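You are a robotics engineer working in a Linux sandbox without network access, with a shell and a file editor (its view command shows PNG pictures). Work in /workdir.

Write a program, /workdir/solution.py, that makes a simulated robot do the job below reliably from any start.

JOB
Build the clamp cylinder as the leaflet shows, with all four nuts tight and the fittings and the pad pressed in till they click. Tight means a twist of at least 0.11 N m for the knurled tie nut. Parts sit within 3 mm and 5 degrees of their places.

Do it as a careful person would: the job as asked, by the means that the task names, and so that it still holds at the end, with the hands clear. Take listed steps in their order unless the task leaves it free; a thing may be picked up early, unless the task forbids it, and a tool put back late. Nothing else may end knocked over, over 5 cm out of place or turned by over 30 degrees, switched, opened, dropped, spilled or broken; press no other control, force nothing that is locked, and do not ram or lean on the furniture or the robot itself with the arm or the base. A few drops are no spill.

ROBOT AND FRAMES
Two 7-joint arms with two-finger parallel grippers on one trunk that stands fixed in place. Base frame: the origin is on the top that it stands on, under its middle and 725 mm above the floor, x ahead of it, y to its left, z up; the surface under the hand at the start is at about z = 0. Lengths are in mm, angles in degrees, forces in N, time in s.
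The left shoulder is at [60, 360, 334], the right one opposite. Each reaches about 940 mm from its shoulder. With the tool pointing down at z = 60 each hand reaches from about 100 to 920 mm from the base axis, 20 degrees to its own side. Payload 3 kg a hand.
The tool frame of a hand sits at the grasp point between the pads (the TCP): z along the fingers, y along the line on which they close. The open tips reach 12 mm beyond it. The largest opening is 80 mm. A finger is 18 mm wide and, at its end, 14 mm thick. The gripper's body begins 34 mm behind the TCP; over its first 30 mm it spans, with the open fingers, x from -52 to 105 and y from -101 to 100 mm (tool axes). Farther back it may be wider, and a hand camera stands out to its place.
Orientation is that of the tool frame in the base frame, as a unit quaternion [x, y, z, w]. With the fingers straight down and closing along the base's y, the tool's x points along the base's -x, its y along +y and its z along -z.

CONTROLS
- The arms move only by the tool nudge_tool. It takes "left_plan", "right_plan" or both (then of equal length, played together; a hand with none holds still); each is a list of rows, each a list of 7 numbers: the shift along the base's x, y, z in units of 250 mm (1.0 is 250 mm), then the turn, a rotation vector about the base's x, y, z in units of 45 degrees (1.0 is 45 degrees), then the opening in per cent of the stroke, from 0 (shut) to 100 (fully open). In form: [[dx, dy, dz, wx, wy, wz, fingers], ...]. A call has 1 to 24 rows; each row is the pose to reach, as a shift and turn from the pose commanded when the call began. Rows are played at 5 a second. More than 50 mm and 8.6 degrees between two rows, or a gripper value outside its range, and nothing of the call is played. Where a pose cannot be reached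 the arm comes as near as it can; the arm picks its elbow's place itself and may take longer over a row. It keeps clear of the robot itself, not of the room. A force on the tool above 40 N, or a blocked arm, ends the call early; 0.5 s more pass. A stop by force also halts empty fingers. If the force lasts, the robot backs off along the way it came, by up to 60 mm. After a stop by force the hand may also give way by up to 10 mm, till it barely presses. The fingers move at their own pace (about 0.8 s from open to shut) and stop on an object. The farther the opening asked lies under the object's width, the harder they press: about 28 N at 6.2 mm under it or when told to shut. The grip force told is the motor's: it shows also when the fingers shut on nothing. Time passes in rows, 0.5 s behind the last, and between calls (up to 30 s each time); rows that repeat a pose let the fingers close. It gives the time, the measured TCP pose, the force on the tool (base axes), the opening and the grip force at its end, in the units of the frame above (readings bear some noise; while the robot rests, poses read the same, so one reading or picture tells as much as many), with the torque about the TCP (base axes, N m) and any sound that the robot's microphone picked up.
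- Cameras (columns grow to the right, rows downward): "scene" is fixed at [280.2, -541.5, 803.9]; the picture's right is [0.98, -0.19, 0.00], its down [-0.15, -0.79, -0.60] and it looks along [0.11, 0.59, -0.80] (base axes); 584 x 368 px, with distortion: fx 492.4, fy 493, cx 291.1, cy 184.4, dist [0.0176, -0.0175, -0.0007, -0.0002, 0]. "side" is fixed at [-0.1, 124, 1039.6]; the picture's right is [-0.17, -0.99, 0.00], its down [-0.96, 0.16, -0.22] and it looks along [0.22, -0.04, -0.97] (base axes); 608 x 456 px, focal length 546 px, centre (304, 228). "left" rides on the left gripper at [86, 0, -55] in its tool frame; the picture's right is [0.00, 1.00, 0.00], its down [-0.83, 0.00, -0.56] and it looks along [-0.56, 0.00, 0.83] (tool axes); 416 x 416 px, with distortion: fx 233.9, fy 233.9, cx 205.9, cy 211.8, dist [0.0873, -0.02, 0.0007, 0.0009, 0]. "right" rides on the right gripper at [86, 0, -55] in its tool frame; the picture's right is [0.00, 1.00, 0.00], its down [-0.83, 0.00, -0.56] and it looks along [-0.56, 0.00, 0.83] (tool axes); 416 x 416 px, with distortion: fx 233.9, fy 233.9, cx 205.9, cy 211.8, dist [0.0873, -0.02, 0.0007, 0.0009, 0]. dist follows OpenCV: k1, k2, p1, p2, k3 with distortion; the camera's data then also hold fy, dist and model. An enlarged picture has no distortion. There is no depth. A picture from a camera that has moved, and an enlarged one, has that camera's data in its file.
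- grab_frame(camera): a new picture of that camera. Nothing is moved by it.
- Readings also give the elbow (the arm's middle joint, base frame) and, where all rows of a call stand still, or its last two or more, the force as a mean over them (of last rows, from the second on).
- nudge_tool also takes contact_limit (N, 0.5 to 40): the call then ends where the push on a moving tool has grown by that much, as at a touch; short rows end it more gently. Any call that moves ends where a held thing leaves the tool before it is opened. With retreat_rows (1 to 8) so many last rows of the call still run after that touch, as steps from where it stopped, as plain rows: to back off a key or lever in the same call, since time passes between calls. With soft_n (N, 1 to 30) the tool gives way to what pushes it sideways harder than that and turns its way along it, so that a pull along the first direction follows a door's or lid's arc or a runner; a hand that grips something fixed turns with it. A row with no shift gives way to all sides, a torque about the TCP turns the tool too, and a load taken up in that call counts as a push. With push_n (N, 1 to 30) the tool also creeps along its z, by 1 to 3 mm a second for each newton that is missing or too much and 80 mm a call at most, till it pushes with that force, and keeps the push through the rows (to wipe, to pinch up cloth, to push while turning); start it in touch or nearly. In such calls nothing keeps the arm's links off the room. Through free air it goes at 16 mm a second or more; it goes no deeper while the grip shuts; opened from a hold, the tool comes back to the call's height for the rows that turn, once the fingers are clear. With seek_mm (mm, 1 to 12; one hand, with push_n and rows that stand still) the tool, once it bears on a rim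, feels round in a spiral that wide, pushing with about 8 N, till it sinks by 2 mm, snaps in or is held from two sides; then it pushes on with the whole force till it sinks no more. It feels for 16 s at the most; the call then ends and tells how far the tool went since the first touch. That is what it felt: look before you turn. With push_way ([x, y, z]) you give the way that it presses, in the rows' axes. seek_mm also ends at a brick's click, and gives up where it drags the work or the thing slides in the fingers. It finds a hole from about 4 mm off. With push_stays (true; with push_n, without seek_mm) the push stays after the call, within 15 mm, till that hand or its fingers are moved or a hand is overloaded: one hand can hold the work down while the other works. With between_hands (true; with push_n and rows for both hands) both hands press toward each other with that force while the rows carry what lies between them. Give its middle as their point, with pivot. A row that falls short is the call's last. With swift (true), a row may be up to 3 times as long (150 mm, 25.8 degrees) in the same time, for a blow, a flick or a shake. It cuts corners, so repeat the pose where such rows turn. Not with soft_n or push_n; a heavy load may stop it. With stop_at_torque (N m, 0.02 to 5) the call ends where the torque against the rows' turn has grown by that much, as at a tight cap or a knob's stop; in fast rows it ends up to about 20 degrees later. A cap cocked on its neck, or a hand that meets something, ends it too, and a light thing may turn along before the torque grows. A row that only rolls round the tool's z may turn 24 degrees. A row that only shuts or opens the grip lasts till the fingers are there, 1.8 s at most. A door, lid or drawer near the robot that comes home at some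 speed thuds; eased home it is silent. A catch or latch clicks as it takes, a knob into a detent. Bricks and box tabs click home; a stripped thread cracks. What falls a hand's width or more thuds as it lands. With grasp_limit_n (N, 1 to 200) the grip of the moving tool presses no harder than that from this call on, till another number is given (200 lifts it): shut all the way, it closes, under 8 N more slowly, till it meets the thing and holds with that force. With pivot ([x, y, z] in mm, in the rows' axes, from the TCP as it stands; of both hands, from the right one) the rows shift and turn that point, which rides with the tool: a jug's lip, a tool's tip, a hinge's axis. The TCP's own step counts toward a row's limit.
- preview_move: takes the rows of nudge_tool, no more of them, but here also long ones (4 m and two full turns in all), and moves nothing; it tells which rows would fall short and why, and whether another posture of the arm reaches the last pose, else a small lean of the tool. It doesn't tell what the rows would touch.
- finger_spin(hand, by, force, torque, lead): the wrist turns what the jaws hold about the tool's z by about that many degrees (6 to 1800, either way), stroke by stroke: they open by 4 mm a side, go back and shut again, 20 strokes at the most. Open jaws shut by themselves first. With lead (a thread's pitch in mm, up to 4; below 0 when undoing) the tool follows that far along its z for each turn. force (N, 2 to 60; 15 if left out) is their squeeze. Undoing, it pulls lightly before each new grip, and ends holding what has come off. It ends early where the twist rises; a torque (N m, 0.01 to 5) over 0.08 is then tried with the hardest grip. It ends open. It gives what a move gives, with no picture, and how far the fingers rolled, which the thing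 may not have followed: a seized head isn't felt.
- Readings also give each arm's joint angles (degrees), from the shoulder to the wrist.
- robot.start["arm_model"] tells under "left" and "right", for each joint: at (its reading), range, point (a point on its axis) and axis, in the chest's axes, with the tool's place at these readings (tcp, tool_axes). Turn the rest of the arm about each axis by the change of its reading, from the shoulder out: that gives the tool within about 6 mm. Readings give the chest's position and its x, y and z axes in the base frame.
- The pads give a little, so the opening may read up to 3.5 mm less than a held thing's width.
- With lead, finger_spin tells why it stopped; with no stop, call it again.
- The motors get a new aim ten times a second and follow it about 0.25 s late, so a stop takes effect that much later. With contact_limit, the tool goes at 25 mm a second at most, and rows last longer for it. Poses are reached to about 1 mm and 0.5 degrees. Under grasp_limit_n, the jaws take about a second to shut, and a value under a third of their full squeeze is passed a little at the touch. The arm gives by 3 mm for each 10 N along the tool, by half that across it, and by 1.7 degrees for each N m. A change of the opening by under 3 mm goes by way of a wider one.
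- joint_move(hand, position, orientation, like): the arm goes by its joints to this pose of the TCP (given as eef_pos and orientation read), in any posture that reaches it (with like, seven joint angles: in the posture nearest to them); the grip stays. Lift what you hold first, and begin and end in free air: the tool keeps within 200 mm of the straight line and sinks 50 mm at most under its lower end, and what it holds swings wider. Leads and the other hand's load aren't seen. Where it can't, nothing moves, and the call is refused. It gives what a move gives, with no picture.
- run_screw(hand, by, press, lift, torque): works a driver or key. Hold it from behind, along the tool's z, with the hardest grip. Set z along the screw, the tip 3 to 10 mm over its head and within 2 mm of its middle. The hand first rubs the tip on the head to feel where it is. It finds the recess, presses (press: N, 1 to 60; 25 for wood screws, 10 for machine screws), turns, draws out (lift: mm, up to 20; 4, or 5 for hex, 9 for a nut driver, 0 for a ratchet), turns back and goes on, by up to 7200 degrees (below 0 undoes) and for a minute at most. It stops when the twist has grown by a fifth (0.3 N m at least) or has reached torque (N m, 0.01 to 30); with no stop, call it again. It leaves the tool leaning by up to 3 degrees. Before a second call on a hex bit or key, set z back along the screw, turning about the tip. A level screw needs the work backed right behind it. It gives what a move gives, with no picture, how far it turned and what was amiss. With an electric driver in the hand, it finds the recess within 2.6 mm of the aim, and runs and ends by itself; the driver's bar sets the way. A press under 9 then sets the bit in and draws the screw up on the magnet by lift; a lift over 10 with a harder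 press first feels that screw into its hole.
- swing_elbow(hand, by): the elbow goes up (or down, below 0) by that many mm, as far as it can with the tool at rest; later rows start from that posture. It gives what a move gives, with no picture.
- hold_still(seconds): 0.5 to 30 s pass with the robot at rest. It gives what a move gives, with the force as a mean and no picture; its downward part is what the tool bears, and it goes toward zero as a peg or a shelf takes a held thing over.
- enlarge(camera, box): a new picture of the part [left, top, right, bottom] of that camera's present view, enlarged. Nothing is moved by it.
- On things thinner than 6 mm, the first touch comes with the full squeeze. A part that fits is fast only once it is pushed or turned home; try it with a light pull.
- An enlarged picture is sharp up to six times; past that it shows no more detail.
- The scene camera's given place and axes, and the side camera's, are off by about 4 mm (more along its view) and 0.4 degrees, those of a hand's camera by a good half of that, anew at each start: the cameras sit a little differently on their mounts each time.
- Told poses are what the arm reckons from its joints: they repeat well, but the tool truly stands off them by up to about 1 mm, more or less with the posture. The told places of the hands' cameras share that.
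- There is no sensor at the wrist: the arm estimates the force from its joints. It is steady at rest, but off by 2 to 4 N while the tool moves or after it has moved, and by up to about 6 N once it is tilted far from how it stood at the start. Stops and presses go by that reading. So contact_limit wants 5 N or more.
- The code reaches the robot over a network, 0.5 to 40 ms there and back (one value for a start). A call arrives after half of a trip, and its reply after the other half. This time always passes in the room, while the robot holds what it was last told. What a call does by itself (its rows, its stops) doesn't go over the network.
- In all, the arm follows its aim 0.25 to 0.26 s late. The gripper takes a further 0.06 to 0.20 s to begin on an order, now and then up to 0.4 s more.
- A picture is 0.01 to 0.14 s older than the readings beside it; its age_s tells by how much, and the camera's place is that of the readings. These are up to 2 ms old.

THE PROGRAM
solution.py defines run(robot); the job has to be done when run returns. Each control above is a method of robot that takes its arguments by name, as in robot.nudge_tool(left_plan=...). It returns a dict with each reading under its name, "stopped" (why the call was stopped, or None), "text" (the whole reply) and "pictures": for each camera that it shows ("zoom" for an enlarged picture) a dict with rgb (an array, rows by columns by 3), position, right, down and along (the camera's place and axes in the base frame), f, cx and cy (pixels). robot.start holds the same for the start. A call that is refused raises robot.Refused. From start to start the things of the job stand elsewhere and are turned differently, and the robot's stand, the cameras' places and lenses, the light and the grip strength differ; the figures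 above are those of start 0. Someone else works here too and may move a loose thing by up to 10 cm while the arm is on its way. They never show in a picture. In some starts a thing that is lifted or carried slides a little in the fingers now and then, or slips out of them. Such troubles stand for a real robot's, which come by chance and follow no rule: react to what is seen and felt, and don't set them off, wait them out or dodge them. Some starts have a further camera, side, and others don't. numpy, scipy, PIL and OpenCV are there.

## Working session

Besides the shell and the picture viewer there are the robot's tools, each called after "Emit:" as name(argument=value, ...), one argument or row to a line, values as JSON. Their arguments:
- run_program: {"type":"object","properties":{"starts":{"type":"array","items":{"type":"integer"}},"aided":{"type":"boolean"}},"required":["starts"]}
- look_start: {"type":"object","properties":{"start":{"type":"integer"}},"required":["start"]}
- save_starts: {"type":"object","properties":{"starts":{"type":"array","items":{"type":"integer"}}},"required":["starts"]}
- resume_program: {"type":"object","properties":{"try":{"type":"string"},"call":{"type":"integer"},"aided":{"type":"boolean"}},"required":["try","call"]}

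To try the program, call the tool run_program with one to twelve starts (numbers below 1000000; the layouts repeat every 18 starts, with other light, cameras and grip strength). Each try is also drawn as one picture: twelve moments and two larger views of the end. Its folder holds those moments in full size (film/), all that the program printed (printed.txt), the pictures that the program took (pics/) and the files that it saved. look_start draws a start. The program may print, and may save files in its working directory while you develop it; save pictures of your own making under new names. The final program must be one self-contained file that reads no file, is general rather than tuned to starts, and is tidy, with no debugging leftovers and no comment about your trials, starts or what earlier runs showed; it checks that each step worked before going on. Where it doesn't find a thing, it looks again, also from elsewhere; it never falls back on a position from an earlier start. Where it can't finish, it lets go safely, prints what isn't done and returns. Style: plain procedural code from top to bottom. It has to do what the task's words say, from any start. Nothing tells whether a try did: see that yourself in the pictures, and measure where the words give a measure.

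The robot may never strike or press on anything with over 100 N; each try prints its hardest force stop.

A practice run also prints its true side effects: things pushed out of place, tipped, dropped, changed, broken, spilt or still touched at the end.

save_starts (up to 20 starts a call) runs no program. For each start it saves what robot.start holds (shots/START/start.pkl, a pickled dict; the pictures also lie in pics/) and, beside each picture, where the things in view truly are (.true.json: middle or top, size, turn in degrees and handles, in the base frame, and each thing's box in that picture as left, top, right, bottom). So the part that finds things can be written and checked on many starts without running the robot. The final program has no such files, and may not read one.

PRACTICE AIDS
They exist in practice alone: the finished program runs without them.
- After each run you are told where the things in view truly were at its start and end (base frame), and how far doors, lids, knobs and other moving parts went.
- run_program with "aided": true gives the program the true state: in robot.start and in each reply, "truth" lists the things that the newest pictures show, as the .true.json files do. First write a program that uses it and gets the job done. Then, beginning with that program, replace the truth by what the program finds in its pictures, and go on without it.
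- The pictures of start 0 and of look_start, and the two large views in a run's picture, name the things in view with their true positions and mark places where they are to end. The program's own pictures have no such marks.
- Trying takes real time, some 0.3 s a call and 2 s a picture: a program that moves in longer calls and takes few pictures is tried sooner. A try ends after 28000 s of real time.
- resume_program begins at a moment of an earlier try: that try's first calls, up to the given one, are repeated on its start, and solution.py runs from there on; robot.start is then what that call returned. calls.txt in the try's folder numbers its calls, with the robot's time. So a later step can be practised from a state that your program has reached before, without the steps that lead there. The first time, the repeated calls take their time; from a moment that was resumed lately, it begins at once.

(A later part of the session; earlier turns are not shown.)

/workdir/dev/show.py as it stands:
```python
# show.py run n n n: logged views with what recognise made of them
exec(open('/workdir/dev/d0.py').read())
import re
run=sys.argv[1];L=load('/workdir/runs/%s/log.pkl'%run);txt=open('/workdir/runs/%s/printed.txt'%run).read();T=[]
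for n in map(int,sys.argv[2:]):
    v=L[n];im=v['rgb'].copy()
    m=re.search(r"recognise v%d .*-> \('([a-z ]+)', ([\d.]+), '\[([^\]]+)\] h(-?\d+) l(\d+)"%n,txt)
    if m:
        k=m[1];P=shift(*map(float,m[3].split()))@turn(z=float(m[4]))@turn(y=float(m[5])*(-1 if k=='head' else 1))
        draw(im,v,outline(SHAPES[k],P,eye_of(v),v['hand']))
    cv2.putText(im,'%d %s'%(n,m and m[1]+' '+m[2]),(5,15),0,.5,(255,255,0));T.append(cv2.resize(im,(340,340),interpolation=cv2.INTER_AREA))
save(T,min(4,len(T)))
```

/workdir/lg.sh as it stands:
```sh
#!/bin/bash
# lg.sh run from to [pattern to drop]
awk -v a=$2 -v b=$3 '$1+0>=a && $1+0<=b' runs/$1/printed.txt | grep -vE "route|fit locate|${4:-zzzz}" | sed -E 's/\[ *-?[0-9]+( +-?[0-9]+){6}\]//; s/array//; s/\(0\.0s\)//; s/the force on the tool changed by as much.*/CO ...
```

View /tmp/m.png

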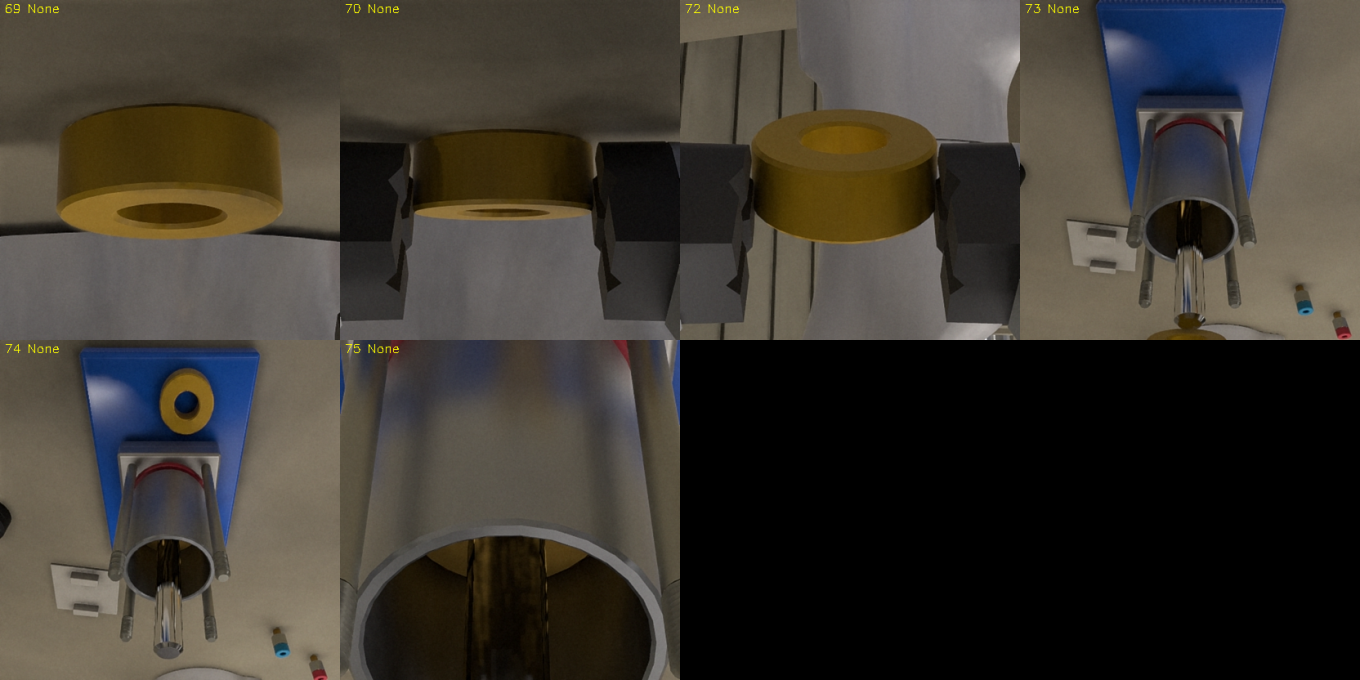

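```bash
cd /workdir && ./lg.sh 035_start114 715 980 "recognise.*None|fit_in_views|fit find_rest" | head -130
```

```text
 715.0 #435 r nudge 4 [171.2, 81.4, 131.3] F [1.4, -1.9, -0.8] w 20.0 0.0 
 715.0 fit centre_on_nut v201 0.62 [-0. -0. 0.1 0. 0. 0. ]
 715.0 centre_on_nut gap 0.01 axis [170.7 81.4 108.8] (0.8s)
 716.6 #437 r nudge 3 [170.5, 82.0, 126.1] F [1.2, 1.6, 0.9] w 13.9 20.1 
 717.4 #438 r nudge 7 {'stop_at_torque': 0.02} [170.5, 82.0, 126.1] F [2.0, 0.4, 1.8] w 13.9 20.6 row 2: the torque grew by the amount asked; the commanded pose is now th
 720.7 #439 r nudge 9 [170.7, 81.9, 125.8] F [1.6, 0.5, 0.5] w 13.6 20.1 
 721.6 #440 r nudge 7 {'stop_at_torque': 0.12571428571428567} [170.9, 81.8, 125.8] F [1.0, -0.8, 0.7] w 13.6 20.3 row 3: the torque grew by the amount asked; the commande
 724.7 #441 r nudge 9 [170.4, 82.0, 125.7] F [1.2, 0.3, 0.0] w 13.6 20.2 
 725.7 #442 r nudge 7 {'stop_at_torque': 0.20571428571428566} [170.7, 81.9, 125.7] F [1.1, -1.0, -1.1] w 13.6 20.2 row 3: the torque grew by the amount asked; the command
 727.6 #443 r nudge 5 [170.2, 81.4, 125.7] F [1.4, -1.1, -0.5] w 19.7 0.0 
 728.9 #444 r nudge 4 [170.4, 81.1, 170.8] F [0.6, -1.0, -0.9] w 19.7 0.1 
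 728.9 add_part ========== nut call 444 real 1671
 728.9 plan_transfer ('right', 15, 'tilt 0', '[ 533.8 -112.9 0. ] h-0 l0') (1.6s)
 733.3 #445 r nudge 11 [534.3, -112.5, 94.8] F [1.6, -0.6, 1.3] w 27.5 0.0 
 733.3 fit close_in v203 0.66 [-1.6 -0.1 0. 0. 0. 0. ]
 735.3 #448 r nudge 6 [531.9, -113.0, 32.6] F [0.8, -1.0, 2.1] w 27.5 0.0 
 735.3 fit close_in v204 0.68 [-0.4 -0.2 0. 0. 0. -0.2]
 736.7 #450 r nudge 4 {'cl': 8} [532.2, -112.7, 15.1] F [0.1, -2.0, 1.9] w 27.5 0.0 
 737.8 #451 r nudge 2 [532.1, -112.7, 14.9] F [-0.1, -2.1, 1.8] w 13.9 19.6 
 737.8 forget nut 
 737.8 fit check_grip v205 0.70 [-0.4 -0. 0. 0. -1.9 -0. ]
 739.0 #453 r nudge 3 [531.4, -112.8, 45.2] F [0.6, -1.3, -0.7] w 7.8 0.0 
 739.0 vantage_near (([0., 0.]), np.float64(0.96)) (0.1s)
 740.1 #454 r nudge 13 [531.8, -112.1, 51.0] F [-0.4, -1.3, 1.3] w 0.0 15.6 row 2: the held thing left the tool; the commanded pose is now the measured one
 740.1 !! Setback in travel: the hand was stopped on its way
 741.2 #455 r nudge 1 [530.9, -112.8, 49.9] F [0.9, -0.6, -0.2] w 20.0 0.0 
 742.5 #456 r nudge 4 [530.5, -113.1, 99.7] F [0.1, -0.8, -1.4] w 20.0 0.0 
 742.5 add_part ========== nut call 456 real 1690
 742.5 look_over [ 531.8 -112.6 25.5]
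 744.4 #457 r nudge 6 [532.1, -125.5, 191.9] F [0.7, -0.4, -0.9] w 20.0 0.1 
 744.4 find_leaflet (0.0, False) 
 744.4 recognise v208 ['nut', 'pad'] [0] -> ('nut', 0.56, '[ 514.9 -116.7 7.6] h-164 l90') (1.2s)
 744.4 make_handy [ 514.9 -116.7 7.6] h-164 l90
 744.4 plan_transfer None (4.7s)
 744.4 plan_transfer None (4.1s)
 744.4 plan_transfer None (4.3s)
 744.4 plan_transfer ('right', 14, 'tilt 70', '[ 514.9 -116.7 7.6] h-164 l90') (2.5s)
 764.0 #461 r nudge 10 [514.7, -117.3, 96.5] F [1.2, -1.8, -0.1] w 27.0 0.1 
 764.0 fit close_in v212 0.65 [-1.1 -0.3 0. 0. -0. -0.1]
 767.4 #466 r nudge 5 [513.6, -116.6, 36.6] F [0.6, -0.9, 0.9] w 27.0 0.1 
 767.4 fit close_in v213 0.67 [-0.4 -0.3 0. -0. -0. 0.4]
 768.8 #468 r nudge 4 {'cl': 8} [513.9, -117.1, 17.3] F [1.2, -0.7, 2.1] w 27.0 0.0 
 769.9 #469 r nudge 2 [513.8, -117.2, 17.3] F [0.6, -1.2, 2.2] w 13.0 19.9 
 769.9 forget nut 
 769.9 fit check_grip v214 0.67 [-0. -0.1 0.4 -0. 2.2 0. ]
 771.0 #471 r nudge 3 [513.4, -117.6, 47.0] F [0.7, -0.3, -0.8] w 13.0 19.8 
 771.0 put_down [333. 77.9 7.6] h60 l90
 773.4 #472 r nudge 8 [340.0, 91.1, 97.6] F [0.8, -0.9, 0.2] w 13.0 20.3 
 773.4 fit check_grip v216 0.76 [ 0.1 0.1 -0.1 0. -0. 0. ]
 775.0 #475 r nudge 5 [340.4, 89.9, 42.3] F [-0.3, -1.4, -0.3] w 13.0 20.0 
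 778.1 #476 r nudge 11 {'cl': 6} [340.3, 90.5, 17.2] F [0.0, -1.2, 1.2] w 13.0 20.9 row 11: CONTACT
 779.5 #477 r nudge 1 [340.3, 90.5, 17.2] F [0.7, -1.6, 1.3] w 25.2 0.0 
 781.3 #478 r nudge 6 [340.0, 90.0, 87.3] F [0.6, -0.3, -1.3] w 25.2 0.0 
 781.3 recognise v218 ['nut', 'pad'] [0] -> ('nut', 0.65, '[340. 89.7 7.6] h-119 l90') (1.1s)
 781.3 make_handy [340. 89.7 7.6] h-119 l90
 781.3 plan_transfer None (6.1s)
 781.3 plan_transfer ('right', 24, 'tilt 41', '[340. 89.7 7.6] h-119 l90') (1.9s)
 792.3 #481 r nudge 4 [343.5, 95.9, 95.9] F [-0.7, -0.9, -0.3] w 27.0 0.0 
 792.3 fit close_in v220 0.53 [ 0.6 0.9 0. 0. -0. 1.2]
 794.0 #484 r nudge 5 [343.7, 96.4, 36.5] F [-0.3, -1.9, -0.2] w 27.0 0.0 
 794.0 fit close_in v221 0.55 [-0. -1.1 0. -0. -0. -1.5]
 795.6 #486 r nudge 5 {'cl': 8} [343.8, 94.8, 15.7] F [-1.1, 0.6, 0.3] w 27.0 0.1 
 796.9 #487 r nudge 2 [343.9, 95.0, 16.1] F [-1.0, 0.7, 0.5] w 13.0 19.7 
 796.9 forget nut 
 796.9 fit check_grip v222 0.58 [ 1.5 0.2 -1.2 0. 1.5 -0. ]
 798.1 #489 r nudge 3 [343.5, 94.9, 46.0] F [1.5, -0.1, -1.1] w 13.0 20.1 
 798.1 put_down [340. 90. 0.6] h-140 l6
 803.4 #490 r nudge 23 [345.1, 94.1, 102.2] F [-0.9, -1.6, -0.7] w 13.0 20.0 
 805.2 #491 r joint 0 [344.7, 94.2, 102.1] F [0.6, -1.9, 0.4] w 13.0 19.7 
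 805.2 fit check_grip v224 0.67 [ 0.2 -0. -0.1 0. 0.5 -0. ]
 806.8 #494 r nudge 5 [344.8, 94.1, 48.1] F [0.5, -0.4, 1.5] w 13.0 20.2 
 809.5 #495 r nudge 11 {'cl': 6} [345.1, 93.9, 22.5] F [0.5, 0.5, 0.5] w 13.0 20.5 
 810.4 #496 r nudge 1 [345.3, 94.1, 22.8] F [0.5, 0.3, 0.0] w 25.2 0.1 
 812.1 #497 r nudge 6 [345.2, 94.0, 93.3] F [0.4, -0.8, -0.9] w 25.2 0.0 
 812.1 recognise v226 ['nut', 'pad'] [0] -> ('nut', 0.7, '[341.9 90.2 0. ] h-5 l0') (0.1s)
 812.1 plan_transfer ('right', 15, 'tilt 0', '[341.9 90.2 0. ] h-5 l0') (2.0s)
 816.1 #500 r nudge 6 [342.2, 90.6, 94.7] F [1.1, -0.3, 0.0] w 27.0 0.1 
 816.1 fit close_in v229 0.67 [-0. -0.4 0. 0. 0. 0.1]
 819.2 #504 r nudge 6 [341.2, 89.4, 32.9] F [0.6, -0.1, 0.6] w 27.0 0.0 
 819.2 fit close_in v230 0.70 [ 0.7 0.3 0. 0. 0. -0.1]
 820.6 #506 r nudge 4 {'cl': 8} [343.1, 89.8, 13.9] F [0.2, -1.3, 0.5] w 27.0 0.1 
 822.0 #507 r nudge 2 [343.0, 89.8, 13.6] F [0.6, -2.1, 0.8] w 14.5 20.0 
 822.0 forget nut 
 822.0 fit check_grip v231 0.64 [-0.1 0. 0.3 0. -2. -0. ]
 823.1 #509 r nudge 3 [342.8, 89.8, 44.1] F [0.5, -1.4, -0.5] w 14.5 20.1 
 823.1 vantage_near (([0., 0.]), np.float64(0.94)) (0.1s)
 825.9 #510 r nudge 9 [215.7, 41.5, 181.4] F [1.1, 0.4, 0.5] w 14.5 19.9 
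 825.9 fit check_grip v233 0.64 [-0. -0. 0. -0. 0.1 -0. ]
 827.8 #513 r nudge 4 [215.0, 42.4, 139.3] F [0.1, -0.8, 0.4] w 14.5 19.6 
 829.1 #515 r nudge 1 [214.8, 41.3, 137.0] F [1.2, 0.3, 2.1] w 14.5 20.5 
 829.1 line_up [214.9 41.9 114.9] h143 l0 (12.4s)
 830.4 #516 r nudge 4 {'cl': 6} [215.5, 41.4, 127.0] F [1.4, -0.6, 0.2] w 14.5 19.9 
 830.4 lower want 0.0 got -1.5 off [ 0.3 -0.3] (2.6s)
 831.9 #517 r nudge 1 [215.4, 41.5, 127.1] F [0.9, -1.1, 0.7] w 27.5 0.1 
 833.0 #518 r nudge 3 [215.0, 41.1, 171.6] F [0.1, -2.0, -0.8] w 27.5 0.0 
 833.0 fit is_seated v236 0.17 [ 1.1 -0.6 0. 0. 0. -0. ]
 833.0 look_over [214.9 41.9 114.6]
 835.4 #521 r nudge 6 [228.9, 42.8, 191.5] F [-0.9, -0.6, -1.0] w 27.5 0.2 
 835.4 fit is_seated v238 0.23 [-0.6 0.2 0.1 0. 0. -0. ]
 835.4 !! NOT SEEN SEATED
 835.4 is_seated None (7.2s)
 841.5 #524 r nudge 24 [462.2, -578.9, 291.5] F [1.5, -0.9, 0.0] w 27.5 0.1 
 842.5 #525 r nudge 2 [428.8, -631.3, 300.1] F [1.4, 0.1, -0.5] w 27.5 0.1 
 844.7 #526 l joint 0 [429.6, 630.7, 299.6] F [-0.8, 0.8, 0.2] w 27.5 0.1 
 847.1 #527 l nudge 9 [469.6, 300.4, 390.9] F [1.7, -0.5, -1.7] w 27.5 0.1 
 847.1 find_leaflet (np.float32(0.42), '[533.1 244.5 0. ] h-0 l56') (0.8s)
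 847.1 forget blue fitting 
 850.4 #529 l nudge 9 [429.5, 632.0, 300.7] F [-1.1, -1.2, -2.6] w 27.5 0.1 
 853.2 #530 l joint 0 [429.7, 631.9, 300.6] F [0.7, -0.4, 0.1] w 27.5 0.0 
 855.4 #531 r joint 0 [429.4, -631.2, 300.4] F [1.0, -0.3, -0.1] w 27.5 0.1 
 858.1 #532 r nudge 11 [469.5, -199.0, 390.0] F [0.2, -2.6, 1.0] w 27.5 0.1 
 859.7 #533 r joint 0 [469.7, -199.4, 390.0] F [-0.1, -2.7, 0.4] w 27.5 0.1 
 859.7 find_leaflet (0.0, False) 
 862.0 #536 r nudge 5 [560.4, -20.3, 379.4] F [1.1, -0.9, -0.4] w 27.5 0.0 
 863.7 #537 r joint 0 [559.5, -19.8, 380.0] F [2.3, -1.3, -0.7] w 27.5 0.1 
 863.7 find_leaflet (np.float32(0.57), '[532.9 249.8 0. ] h-0 l56') (0.4s)
 863.7 recognise v243 ['blue fitting'] [0] -> ('blue fitting', 0.71, '[370.6 200.9 0. ] h3 l0') (0.1s)
 866.4 #540 r nudge 7 [329.5, -30.4, 259.5] F [1.0, -1.0, 0.6] w 27.5 0.1 
 866.4 find_leaflet (0.0, False) (0.1s)
 870.4 #542 r nudge 15 [430.1, -631.2, 300.6] F [0.0, -1.0, 0.2] w 27.5 0.0 
 872.1 #543 r joint 0 [429.7, -631.2, 300.6] F [0.5, -0.7, 0.4] w 27.5 0.1 
 874.9 #544 l joint 0 [429.3, 631.7, 300.3] F [-0.3, -0.1, -1.1] w 27.5 0.0 
 876.4 #545 l nudge 5 [370.8, 469.7, 330.2] F [0.8, 0.0, -0.7] w 27.5 0.1 
 876.4 find_leaflet (0.0, False) (0.3s)
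 880.8 #549 l nudge 5 [428.6, 632.1, 301.4] F [1.3, -1.3, 0.5] w 27.5 0.1 
 883.6 #550 l joint 0 [429.8, 632.1, 300.5] F [0.0, -1.1, -0.3] w 27.5 0.1 
 886.3 #551 r joint 0 [429.7, -632.0, 300.7] F [1.2, -0.5, -0.2] w 27.5 0.0 
 889.3 #552 r nudge 8 [519.9, -330.4, 330.2] F [0.5, -1.1, 0.0] w 27.5 0.1 
 889.3 find_leaflet (np.float32(0.23), '[ 655. -877.1 0. ] h22 l56') (0.6s)
 898.4 #555 r nudge 8 [430.2, -629.8, 300.2] F [0.4, -2.0, 0.6] w 27.5 0.1 
```

```bash
cd /workdir && ./lg.sh 035_start114 960 1060 "recognise.*None|fit_in_views|fit find_rest|leaflet" | grep -v "#" | head -60; ./lg.sh 035_start114 1260 1560 "recognise.*None|fit_in_views|fit find_rest|leaflet" | grep -v "#" | head -60; python dev/show.py 035_start114 231 233 234 235 236 237 238
```

```text
 960.5 look_over [312.9 67.7 -1.1]
 962.5 go_to_nut ========== turning call 584 real 1982
 970.7 go_to_nut ('right', np.float64(46.0), np.float64(0.0)) (11.4s)
 972.4 fit centre_on_nut v258 0.27 [ 0. -0.1 -3. 0. 0. 0. ]
 972.4 !! Setback in centre_on_nut: the nut has come off its rod
 973.5 add_part ========== nut call 592 real 1998
 973.5 look_over [342.6 90. 0. ]
 989.6 recognise v262 ['nut'] [109] -> ('nut', 0.75, '[215.7 42. 109.8] h0 l0') (0.1s)
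 989.6 plan_transfer ('right', 27, 'tilt 0', '[215.7 42. 109.8] h0 l0') (3.0s)
1009.4 fit close_in v265 0.61 [-0.1 -0.3 0. 0. 0. 0.1]
1011.4 fit close_in v266 0.61 [ 0.8 -1. 0. 0. 0. -0. ]
1014.2 forget nut 
1014.2 fit check_grip v267 0.51 [ 1.3 0. -1. -0. -0.6 -0. ]
1015.3 vantage_near (([0., 0.]), np.float64(0.94)) (0.1s)
1016.3 fit check_grip v269 0.61 [-2. -0. 1. 0. -1.1 0. ]
1019.4 line_up [214.7 41.9 114.7] h143 l0 (8.9s)
1026.7 lower want 0.0 got -5.4 off [ 1.3 -0.8] (18.6s)
1028.9 fit is_seated v272 0.17 [ 0.4 -1. -0.1 0. 0. -0. ]
1028.9 look_over [214.6 42. 114.6]
1031.3 fit is_seated v274 0.35 [ 1.8 -0.2 -0. 0. 0. -0. ]
1031.3 is_seated True (6.6s)
1031.3 go_to_nut ========== turning call 632 real 2083
1036.8 go_to_nut ('right', np.float64(46.0), np.float64(0.0)) (6.8s)
1038.5 fit centre_on_nut v277 0.28 [ 0.1 -0.8 -2.7 0. 0. 0. ]
1038.5 !! Setback in centre_on_nut: the nut has come off its rod
1039.6 add_part ========== nut call 640 real 2095
1039.6 look_over [216.4 40.7 109.8]
1056.2 forget blue fitting 
1056.2 recognise v283 ['nut'] [109] -> ('nut', 0.74, '[215. 42. 109.8] h0 l0') 
1056.2 plan_transfer ('right', 26, 'tilt 0', '[215. 42. 109.8] h0 l0') (2.6s)
1261.4 fit close_in v350 0.64 [-0.1 -0.7 0. 0. 0. -0. ]
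1263.4 fit close_in v351 0.60 [ 0.7 -0.5 0. 0. 0. -0.2]
1266.1 forget nut 
1266.1 fit check_grip v352 0.39 [ 0.2 -0. -0.1 -0. 0.3 -0. ]
1267.3 vantage_near (([0., 0.]), np.float64(0.94)) (0.2s)
1268.3 fit check_grip v354 0.63 [-0.2 0. 0.1 0. -0. -0. ]
1271.4 line_up [214.9 41.7 114.6] h143 l0 (10.1s)
1272.8 lower want 0.0 got -0.6 off [0.6 0.1] (2.8s)
1274.8 fit is_seated v357 0.16 [-0.6 0. 0.1 0. 0. 0. ]
1274.8 look_over [214.6 42. 114.9]
1277.2 fit is_seated v359 0.20 [-0.5 -0.2 0. 0. 0. -0. ]
1277.2 !! NOT SEEN SEATED
1277.2 is_seated None (6.4s)
1309.0 recognise v364 ['blue fitting'] [0] -> ('blue fitting', 0.73, '[370.7 200.9 -0. ] h5 l0') (0.1s)
1364.0 look_over [197.4 -28.5 -1.1]
1366.3 look_over [72.9 55.1 -1.1]
1383.3 look_over [188. 151.2 -1.1]
1402.0 look_over [312.6 67.6 -1.1]
1404.0 go_to_nut ========== turning call 891 real 2559
1411.8 go_to_nut ('right', np.float64(46.0), np.float64(0.0)) (8.7s)
1413.5 fit centre_on_nut v380 0.26 [ 0. -0.1 -3. 0. 0. 0. ]
1413.5 !! Setback in centre_on_nut: the nut has come off its rod
1414.6 add_part ========== nut call 899 real 2571
1414.6 look_over [215.6 41.2 109.8]
1432.5 recognise v386 ['nut'] [109] -> ('nut', 0.76, '[215.8 41.6 109.8] h0 l0') 
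1432.5 plan_transfer ('right', 27, 'tilt 0', '[215.8 41.6 109.8] h0 l0') (2.3s)
1452.3 fit close_in v389 0.63 [-0.2 -0.8 0. 0. 0. 0. ]
1454.3 fit close_in v390 0.62 [ 0.7 -0.3 0. 0. 0. 0.2]
1457.0 forget nut 
1457.0 fit check_grip v391 0.53 [ 1.6 -0. -0.9 0. -0.6 0. ]
1458.2 vantage_near (([0., 0.]), np.float64(0.94)) (0.1s)
1459.1 fit check_grip v393 0.62 [-1.9 -0. 1.1 0. -1. 0. ]
1462.0 line_up [214.9 41.8 114.6] h143 l0 (10.0s)
1468.3 lower want 0.0 got -4.7 off [ 1. -1.1] (19.8s)
1470.5 fit is_seated v396 0.12 [-0.6 -0.4 0.1 0. 0. 0. ]
1470.5 look_over [214.7 42. 114.7]
1473.0 fit is_seated v398 0.22 [-0.9 -0.5 0. 0. 0. -0. ]
1473.0 !! NOT SEEN SEATED
1473.0 is_seated None (6.5s)
1488.2 forget blue fitting 
1506.3 recognise v403 ['blue fitting'] [0] -> ('blue fitting', 0.73, '[370.7 200.9 0. ] h-2 l0') (0.1s)
```

View /tmp/m.png

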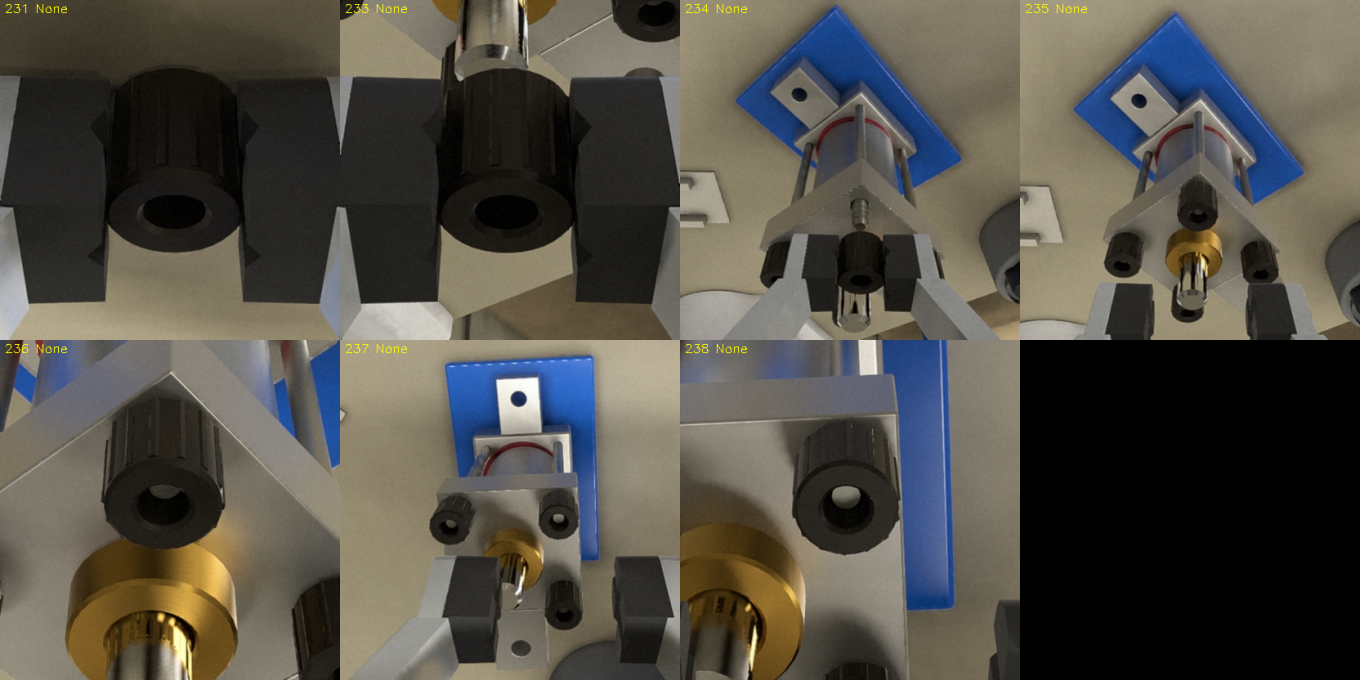

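```bash
cd /workdir && grep -nE "^A nut|^The |Not done" runs/035_start114/printed.txt; ./lg.sh 035_start114 1560 1720 "recognise.*None|fit_in_views|fit find_rest|leaflet" | tail -n +14 | cut -c1-150 | head -70; grep -l "A nut is down" runs/*/printed.txt
```

```text
854:The nut was felt to go in, but could not be made out in its seat.
1324:The nut was felt to go in, but could not be made out in its seat.
1490:The nut was felt to go in, but could not be made out in its seat.
1559:A nut is down on the head and turned with the hardest grip, but its twist could not be felt.
1590.3 #996 l nudge 5 [430.1, 631.7, 300.0] F [0.3, -0.7, -1.1] w 27.5 0.1 
1592.1 #997 l joint 0 [429.6, 631.5, 300.4] F [-1.6, -0.2, -0.1] w 27.5 0.2 
1594.9 #998 r joint 0 [430.4, -631.6, 300.3] F [1.4, -1.2, 2.8] w 27.5 0.0 
1599.5 #999 r nudge 20 [175.4, 154.3, 190.6] F [1.5, -2.3, 1.2] w 27.5 0.1 
1602.0 #1000 r joint 0 [176.4, 154.0, 190.4] F [1.1, -2.5, -0.8] w 27.5 0.1 
1602.0 look_over [313. 67.4 -0.9]
1604.7 #1002 r nudge 4 [299.4, 71.2, 190.8] F [1.0, -2.5, 0.7] w 27.5 0.1 
1604.7 go_to_nut ========== turning call 1003 real 2785
1609.8 #1004 r nudge 21 [215.6, 41.4, 183.5] F [1.8, -1.2, 0.4] w 22.6 0.1 
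1611.3 #1006 r nudge 3 [214.7, 41.7, 148.1] F [0.5, -0.5, 2.2] w 22.6 0.2 
1612.7 #1008 r nudge 2 [215.5, 41.9, 133.1] F [1.6, -2.3, 2.4] w 22.6 0.2 
1612.7 go_to_nut ('right', np.float64(46.0), np.float64(0.0)) (8.8s)
1614.3 #1009 r nudge 3 [215.0, 41.7, 131.9] F [2.4, -1.7, -0.4] w 20.3 0.0 
1614.3 fit centre_on_nut v418 0.36 [ 0. -0.7 -4.4 0. 0. 0. ]
1614.3 centre_on_nut gap 1.61 axis [215. 41.1 108.7] (0.9s)
1619.5 #1011 r nudge 22 [214.6, 41.2, 131.2] F [1.1, -1.8, 1.6] w 20.3 0.0 
1619.5 fit centre_on_nut v419 0.50 [-0.1 -0. -1.3 0. 0. 0. ]
1619.5 centre_on_nut gap 0.29 axis [214.9 41.1 108.7] (0.9s)
1624.3 #1013 r nudge 21 [215.6, 41.2, 131.0] F [2.3, -1.5, 2.3] w 20.3 0.0 
1624.3 fit centre_on_nut v420 0.55 [-0. 0.1 -0.3 0. 0. 0. ]
1624.3 centre_on_nut gap -0.04 axis [214.9 41.1 108.7] (0.8s)
1629.6 #1015 r nudge 22 [214.4, 40.9, 131.9] F [1.9, -1.0, 1.3] w 19.7 0.3 
1629.6 fit centre_on_nut v421 0.57 [0.3 0. 0.8 0. 0. 0. ]
1629.6 centre_on_nut gap 0.74 axis [215.1 41.1 108.7] (0.8s)
1634.4 #1017 r nudge 21 [215.7, 41.4, 130.6] F [3.1, 0.6, 2.5] w 20.0 0.8 
1634.4 fit centre_on_nut v422 0.58 [-0. 0. -0.6 0. 0. 0. ]
1634.4 centre_on_nut gap 0.14 axis [215.1 41.2 108.7] (0.7s)
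1635.5 #1019 r nudge 3 [214.2, 40.9, 131.6] F [2.2, -0.4, 1.6] w 19.7 0.0 
1635.5 fit centre_on_nut v423 0.52 [0. 0.1 0.1 0. 0. 0. ]
1635.5 centre_on_nut gap 0.25 axis [215.2 41.2 108.7] (0.7s)
1637.2 #1021 r nudge 3 [215.8, 40.9, 125.2] F [1.7, -1.7, 1.8] w 14.2 19.6 
1639.1 #1022 r nudge 7 {'stop_at_torque': 0.19199999999999998} [215.0, 41.8, 126.5] F [2.5, -1.7, 1.1] w 14.2 20.2 
1642.8 #1023 r nudge 7 [215.3, 40.8, 125.0] F [2.8, 2.5, 0.9] w 13.6 19.9 
1645.1 #1024 r nudge 7 {'stop_at_torque': 0.08199999999999996} [215.5, 40.6, 125.9] F [1.8, -0.5, 0.9] w 13.6 19.9 
1648.0 #1025 r nudge 7 [214.3, 41.6, 125.5] F [1.4, -1.3, 0.5] w 13.6 19.7 
1650.3 #1026 r nudge 7 {'stop_at_torque': 0.242} [215.3, 41.4, 126.3] F [-1.7, 2.7, 0.1] w 13.6 20.2 
1653.1 #1027 r nudge 7 [215.6, 41.0, 125.7] F [2.2, 1.1, 0.7] w 13.6 20.3 
1655.0 #1028 r nudge 7 {'stop_at_torque': 0.11199999999999999} [215.2, 41.0, 125.5] F [2.3, -1.9, 0.7] w 13.6 20.7 
1657.7 #1029 r nudge 7 [215.4, 41.1, 125.8] F [1.0, 0.2, 1.3] w 13.6 20.0 
1659.6 #1030 r nudge 7 {'stop_at_torque': 0.182} [215.1, 41.0, 125.8] F [1.5, -0.5, 1.0] w 13.6 19.6 
1662.5 #1031 r nudge 7 [215.1, 41.2, 125.6] F [2.3, -0.8, 2.4] w 13.6 20.2 
1663.3 #1032 r nudge 7 {'stop_at_torque': 0.02} [215.1, 41.2, 125.6] F [2.3, -2.3, 0.8] w 13.6 19.6 row 2: the torque grew by the amount asked; the co
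1666.4 #1033 r nudge 9 [215.4, 41.1, 125.4] F [1.2, 0.1, 1.5] w 13.6 19.9 
1668.7 #1034 r nudge 7 {'stop_at_torque': 0.282} [215.3, 40.9, 125.7] F [0.1, -1.5, 1.5] w 13.6 19.7 
1671.5 #1035 r nudge 7 [215.3, 41.5, 126.2] F [0.9, 0.1, 2.7] w 13.6 20.0 
1672.8 #1036 r nudge 7 {'stop_at_torque': 0.05199999999999999} [214.9, 41.4, 126.2] F [1.5, -1.1, 1.5] w 13.6 20.3 row 3: the torque grew by the amoun
1675.9 #1037 r nudge 8 [215.0, 41.4, 125.3] F [2.1, -1.6, 2.7] w 13.6 19.4 
1677.5 #1038 r nudge 7 {'stop_at_torque': 0.22199999999999998} [215.1, 41.3, 125.8] F [2.2, -1.6, 1.5] w 13.6 20.1 row 6: the torque grew by the amoun
1680.6 #1039 r nudge 8 [215.4, 41.2, 125.4] F [1.1, -1.3, 1.1] w 13.6 19.3 
1682.5 #1040 r nudge 7 {'stop_at_torque': 0.02} [215.1, 41.3, 125.8] F [1.4, -0.5, 0.3] w 13.6 20.5 
1685.4 #1041 r nudge 7 [215.3, 41.1, 125.9] F [2.6, 0.4, 0.6] w 13.6 19.6 
1687.3 #1042 r nudge 7 {'stop_at_torque': 0.122} [215.2, 41.1, 125.9] F [1.8, -1.8, 0.9] w 13.6 19.7 
1690.4 #1043 r nudge 7 [214.9, 41.3, 125.4] F [1.3, -1.4, 1.4] w 13.6 19.3 
1692.4 #1044 r nudge 7 {'stop_at_torque': 0.08199999999999996} [215.4, 41.4, 126.1] F [1.9, -0.9, 0.5] w 13.6 19.4 
1695.5 #1045 r nudge 7 [215.4, 41.1, 125.5] F [0.9, -0.9, 0.9] w 13.6 20.7 
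1697.4 #1046 r nudge 7 {'stop_at_torque': 0.062} [215.3, 41.1, 125.4] F [1.4, -1.1, 0.5] w 13.6 20.6 
1700.1 #1047 r nudge 7 [215.1, 41.3, 125.9] F [0.8, -1.7, 0.6] w 13.6 19.6 
1701.6 #1048 r nudge 7 {'stop_at_torque': 0.132} [215.1, 41.1, 125.9] F [0.3, -0.8, 1.1] w 13.6 19.6 row 5: the torque grew by the amount asked; the c
1704.9 #1049 r nudge 8 [215.2, 41.3, 125.5] F [1.1, -0.5, 1.0] w 13.6 20.5 
1706.8 #1050 r nudge 7 {'stop_at_torque': 0.16199999999999998} [215.5, 41.1, 125.6] F [0.9, -0.1, 0.8] w 13.6 19.6 
1709.8 #1051 r nudge 7 [215.2, 41.1, 125.9] F [1.3, 0.8, 1.4] w 13.6 19.4 
1711.7 #1052 r nudge 7 {'stop_at_torque': 0.10199999999999998} [215.4, 40.9, 125.9] F [1.3, -1.7, 1.1] w 13.6 20.4 
1714.4 #1053 r nudge 7 [214.9, 41.8, 125.5] F [0.9, -1.1, 1.2] w 13.6 20.6 
1716.7 #1054 r nudge 7 {'stop_at_torque': 0.172} [215.2, 41.1, 125.6] F [0.8, 0.7, 2.6] w 13.6 19.6 
1719.6 #1055 r nudge 7 [215.2, 41.2, 126.3] F [0.6, -1.8, 2.5] w 13.6 20.6 
runs/029_start27/printed.txt
runs/035_start114/printed.txt
```

```bash
cd /workdir && cat dev/drop.py dev/res.py; ls runs | tr '\n' ' '
```

```text
# ---- development only: lets parts fall on purpose to practise finding them again
_D={'left':0,'rng':None}
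_follow=follow
def follow(cell,hand,poses):
    held=cell['held'][hand]
    if held and _D['left'] and 'line_up' in [f.name for f in traceback.extract_stack()]:
        _D['left']-=1;k=min(int(_D['rng'].integers(4,12)),max(3,len(poses)-8));start=tool_pose(cell,hand)
        poses=straight(start,poses[0],44)[:-1]+poses
        o=min(80,held['width']+30)
        call(cell,'nudge_tool',**{hand+'_plan':[row(step_between(start,p),0 if i<k-3 else o) for i,p in enumerate(poses[:k])]})
        cell['opening'][hand]=o;cell['held'][hand]=None;cell['last seen'][held['kind']]=tool_pose(cell,hand)[:3,3]
        raise Setback('DROP from %.0f'%poses[k-1][2,3])
    return _follow(cell,hand,poses)
_N={'gasket':'barrel gasket','barrel':'cylinder barrel','head':'cylinder head','bush':'rod bush','red fitting':'red air','blue fitting':'blue air'}
_scan=scan
def scan(cell,hand,near=None,wanted=None):
    _scan(cell,hand,near,wanted)
    if wanted:
        r=cell['robot'].grab_frame(camera=hand);_C['calls']+=1
        _p('TRUTH',wanted,[(t['centre'],t['yaw'],t['tilt']) for t in r.get('truth',[]) if _N.get(wanted,wanted) in t['name']])
def _run(robot):
    cell=new_cell(robot);_C['cell']=cell;_D['rng']=np.random.default_rng(int(abs(robot.start['right_eef_pos'][0])*10))
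    keep_trying(cell,3,get_ready);keep_trying(cell,4,place_foot)
    for n,step in enumerate(STEPS):
        if n in (8,9): continue
        _D['left']=int(not(step['kind']=='buffer ring' and things_of(cell,'buffer ring')[0]['pose'][0,3]<130))
        try: keep_trying(cell,8,add_part,step)
        except NotDone as e:
            _ev('LOST');_D['left']=0
            if step['kind'] in('barrel','piston','head') or busy_hand(cell): break
            cell['built'].append(dict(step))
    _C['events']=[e for e in _C.get('events',[]) if 'DROP' not in e]
def resume(robot,path):
    cell=pickle.load(open('/workdir/runs/'+path,'rb'));cell.update(robot=robot,reading=robot.start);_C['cell']=cell;return cell
def tru(name,above=-1): return [(t['centre'],t['yaw'],t['tilt']) for t in _C.get('truth',[]) if name in t['name'] and t['centre'][2]>above]
def extra(r): return {k:v for k,v in r.items() if not k.startswith(('left_','right_','chest')) and k not in('text','truth','pictures','t','arm_model') and v is not None}
def new_cell(robot):
    return {"robot": robot, "reading": robot.start, "heard": "", "lens": robot.start.get("pictures"),
            "arm": {hand: read_arm(robot.start, hand) for hand in HANDS},
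            "mount": dict.fromkeys(HANDS, CAMERA), "opening": dict.fromkeys(HANDS, OPEN),
            "held": dict.fromkeys(HANDS), "table colour": {}, "things": [], "built": [], "unreached":[],"last seen":{},"mistaken":[]}
002_start0 003_start0 004_start0 005_start0 006_start15 007_start13 008_start13 009_start13 010_start13 011_start13 012_start13 013_start13 014_start13 015_start13 016_start13 017_start13 018_start0 018_start1 018_start11 018_start13 018_start14 018_start16 018_start17 018_start2 018_start3 018_start4 018_start8 018_start9 019_start13 019_start5 019_start7 019_start8 020_start13 021_start13 022_start5 023_start5 024_start13 025_start14 025_start5 025_start8 025_start9 026_start14 027_start14 028_start22 028_start23 028_start27 028_start32 029_start27 029_start30 029_start40 029_start41 030_start24 030_start34 030_start35 030_start58 031_start74 031_start79 031_start86 031_start88 032_start86 033_start72 033_start73 033_start75 033_start76 033_start78 033_start82 033_start83 033_start89 034_start103 034_start105 034_start96 034_start98 035_start113 035_start114 035_start116 035_start117 035_start120 035_start121 035_start122 035_start123 
```

```bash
cd /workdir && grep -h "TRUTH nut" runs/034*/printed.txt | cut -c1-220 | uniq -f1 | head -20; for d in runs/034*; do echo $d; awk '/=====/{k=$4} k=="nut" && /is_seated|lower want|DROP|recognise.*\(.nut/' $d/printed.txt | tr -s ' '| cut -c1-120; done | head -90; python dev/show.py 035_start114 204 205 230 231 213 214 221 222
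```

```text
 491.1 TRUTH nut [([393.0, -127.0, 7.0], 95.0, 0), ([438.0, -126.0, 7.0], 122.0, 0), ([275.0, -193.0, 7.0], 180.0, 0), ([391.0, -197.0, 7.0], 8.0, 0)]
 689.0 TRUTH nut [([392.0, -127.0, 7.0], 95.0, 0), ([438.0, -126.0, 7.0], 122.0, 0), ([275.0, -193.0, 7.0], 180.0, 0), ([244.0, -93.0, 123.0], 39.0, 0)]
 556.6 TRUTH nut [([313.0, -130.0, 7.0], 83.0, 0), ([456.0, 74.0, 7.0], -175.0, 0), ([377.0, -148.0, 7.0], 158.0, 0), ([627.0, -101.0, 7.0], 48.0, 0)]
 752.3 TRUTH nut [([313.0, -130.0, 7.0], 82.0, 0), ([456.0, 74.0, 7.0], -175.0, 0), ([281.0, -38.0, 123.0], 95.0, 0), ([627.0, -101.0, 7.0], 48.0, 0)]
 440.4 TRUTH nut [([355.0, -46.0, 7.0], -3.0, 0), ([532.0, -112.0, 7.0], -99.0, 0), ([217.0, -167.0, 7.0], -109.0, 0), ([234.0, -96.0, 7.0], 94.0, 0)]
 526.9 TRUTH nut [([355.0, -46.0, 7.0], -3.0, 0), ([533.0, -112.0, 7.0], -99.0, 0), ([217.0, -167.0, 7.0], -109.0, 0), ([174.0, 40.0, 123.0], 67.0, 0)]
 366.4 TRUTH nut [([337.0, -55.0, 7.0], 151.0, 0), ([333.0, -212.0, 7.0], 140.0, 0), ([234.0, -267.0, 7.0], 149.0, 0), ([316.0, -162.0, 7.0], -3.0, 0)]
 406.9 TRUTH nut [([337.0, -55.0, 7.0], 151.0, 0), ([333.0, -212.0, 7.0], 140.0, 0), ([456.0, 209.0, 123.0], 119.0, 0), ([316.0, -161.0, 7.0], -3.0, 0)]
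runs/034_start103
 488.7 !! Setback in travel: DROP from 107
 491.1 recognise v185 ['nut', 'pad'] [0] -> ('nut', 0.51, '[ 439.3 -123.8 0. ] h0 l0') (1.3s)
 673.1 lower want 0.0 got 0.4 off [-1.7 -0.5] (20.9s)
 675.4 fit is_seated v270 0.68 [-1.3 -0.6 0.7 0. 0. 0. ]
 675.4 is_seated True (2.2s)
 686.7 !! Setback in travel: DROP from 127
 689.0 recognise v276 ['nut', 'pad'] [0] -> ('nut', 0.56, '[ 392.5 -125.4 0. ] h0 l0') (1.1s)
 852.7 lower want 0.0 got 1.6 off [1. 0.8] (15.5s)
 854.7 fit is_seated v357 0.66 [ 0.7 0.3 1.1 0. 0. -0. ]
 854.7 is_seated True (2.4s)
runs/034_start105
 554.2 !! Setback in travel: DROP from 108
 556.6 recognise v234 ['nut', 'pad'] [0] -> ('nut', 0.57, '[455. 73.8 0. ] h0 l0') (1.3s)
 731.4 lower want 0.0 got -0.5 off [1. 0.7] (24.4s)
 733.4 fit is_seated v324 0.68 [ 0.1 1.1 0.5 0. 0. -0. ]
 733.4 is_seated True (2.0s)
 749.7 !! Setback in travel: DROP from 113
 752.3 recognise v331 ['nut', 'pad'] [0] -> ('nut', 0.52, '[ 312.8 -129.7 0. ] h-0 l0') (1.1s)
 892.1 lower want 0.0 got -0.5 off [0.2 0.2] (2.5s)
 894.6 fit is_seated v411 0.70 [ 0.6 -0.9 0.5 0. 0. 0. ]
 894.6 is_seated True (1.8s)
runs/034_start96
 437.8 !! Setback in travel: DROP from 96
 440.4 recognise v185 ['nut', 'pad'] [0] -> ('nut', 0.59, '[ 216.8 -167.9 0. ] h0 l0') (1.2s)
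 451.9 recognise v190 ['nut', 'pad'] [0] -> ('nut', 0.61, '[355.4 -46.4 0. ] h-1 l0') (1.0s)
 497.5 lower want 0.0 got 0.2 off [0.8 0.7] (17.8s)
 500.0 fit is_seated v203 0.68 [1.1 0.9 1.4 0. 0. 0. ]
 500.0 is_seated True (2.3s)
 523.9 !! Setback in travel: DROP from 93
 526.9 recognise v210 ['nut', 'pad'] [0] -> ('nut', 0.56, '[ 532.5 -113.4 0. ] h0 l0') (1.5s)
 550.0 lower want 0.0 got -0.1 off [-0.6 -0. ] (6.4s)
 552.6 fit is_seated v222 0.75 [-0.6 -0.8 0.6 0. 0. -0. ]
 552.6 is_seated True (2.5s)
runs/034_start98
 363.4 !! Setback in travel: DROP from 98
 366.4 recognise v150 ['nut', 'pad'] [0] -> ('nut', 0.57, '[338. -54.3 0. ] h-1 l0') (1.3s)
 388.1 lower want 0.0 got 0.3 off [-0.9 0.2] (2.9s)
 390.1 fit is_seated v160 0.68 [-0.9 0.5 1. 0. 0. -0. ]
 390.1 is_seated True (2.6s)
 403.9 !! Setback in travel: DROP from 90
 406.9 recognise v166 ['nut', 'pad'] [0] -> ('nut', 0.61, '[ 316.4 -160.6 0. ] h-0 l0') (1.3s)
 431.5 lower want 0.0 got -0.8 off [-0.8 -0.3] (21.3s)
 433.6 fit is_seated v175 0.59 [-0.7 0.8 0.8 0. 0. 0. ]
 433.6 is_seated True (3.2s)
```

View /tmp/m.png

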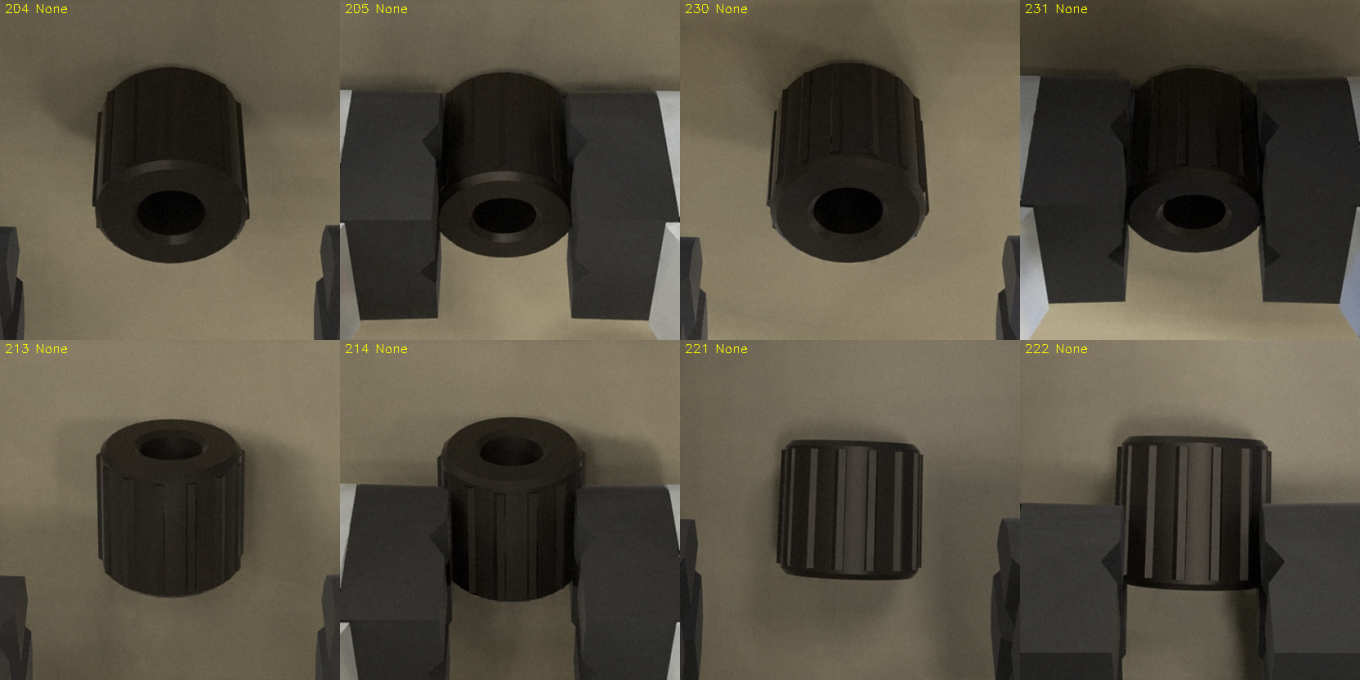

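```bash
cd /workdir && ls runs/035_start114 | head -40; grep -n "A nut is down" runs/029_start27/printed.txt; grep -E "!!|=====" runs/029_start27/printed.txt | cut -c1-110 | tr -s ' '; grep -E "!!|recognise.*\('nut'|make_handy" runs/033_start75/printed.txt | cut -c1-140| tr -s ' ' | tail -12; sed -n 515,524p runs/035_start114/calls.txt | cut -c1-150
```

```text
calls.txt
cell_1003.pkl
cell_1062.pkl
cell_1082.pkl
cell_1103.pkl
cell_116.pkl
cell_137.pkl
cell_163.pkl
cell_187.pkl
cell_212.pkl
cell_233.pkl
cell_298.pkl
cell_319.pkl
cell_371.pkl
cell_398.pkl
cell_444.pkl
cell_456.pkl
cell_584.pkl
cell_592.pkl
cell_632.pkl
cell_640.pkl
cell_680.pkl
cell_688.pkl
cell_70.pkl
cell_730.pkl
cell_738.pkl
cell_780.pkl
cell_788.pkl
cell_891.pkl
cell_899.pkl
cell_94.pkl
film
film.png
log.pkl
pics
printed.txt
solution.py
511:A nut is down on the head and turned with the hardest grip, but its twist could not be felt.
 52.9 place_foot ========== foot call 41 real 108
 52.9 add_part ========== gasket call 41 real 111
 80.8 add_part ========== barrel call 61 real 146
 103.9 add_part ========== piston call 82 real 179
 127.0 add_part ========== buffer ring call 103 real 212
 147.3 add_part ========== head call 123 real 243
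 190.2 add_part ========== bush call 151 real 296
 217.5 add_part ========== nut call 174 real 350
 247.7 go_to_nut ========== turning call 197 real 388
 360.9 add_part ========== nut call 248 real 587
 380.5 go_to_nut ========== turning call 269 real 624
 566.7 add_part ========== nut call 351 real 1007
 587.0 go_to_nut ========== turning call 373 real 1041
 692.3 add_part ========== nut call 421 real 1226
 714.3 go_to_nut ========== turning call 442 real 1258
 796.5 add_part ========== red fitting call 483 real 1411
 978.4 add_part ========== blue fitting call 602 real 1627
 998.6 add_part ========== pad call 623 real 1661
 5.6 recognise v21 ['nut', 'pad'] [0] -> ('nut', 0.77, '[369.4 -42.3 0. ] h0 l0') (0.4s)
 5.6 recognise v22 ['nut', 'pad'] [0] -> ('nut', 0.77, '[189.5 116. 0. ] h0 l0') (0.4s)
 5.6 recognise v23 ['nut', 'pad'] [0] -> ('nut', 0.74, '[467.2 96.2 0. ] h-0 l0') (0.3s)
 5.6 recognise v34 ['nut', 'pad'] [0] -> ('nut', 0.78, '[ 168.6 -200.1 0. ] h-0 l0') (0.2s)
 171.6 !! Setback in close_in: the part lies the other way round
 255.2 !! Setback in travel: the hand was stopped on its way
 258.5 recognise v108 ['nut', 'pad'] [0] -> ('nut', 0.58, '[ 170.2 -194.4 0. ] h0 l0') (1.1s)
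 503.8 !! SLIDE [ 0.5 0. 7.3 -0. -0.2 -0. ]
515 829.1 s nudge_tool
516 830.4 s nudge_tool
517 831.9 s nudge_tool
518 833.0 s nudge_tool
519 833.0 s enlarge
520 833.5 s enlarge
521 835.4 s nudge_tool
522 835.4 s enlarge
523 835.9 s enlarge
524 841.5 s nudge_tool
```

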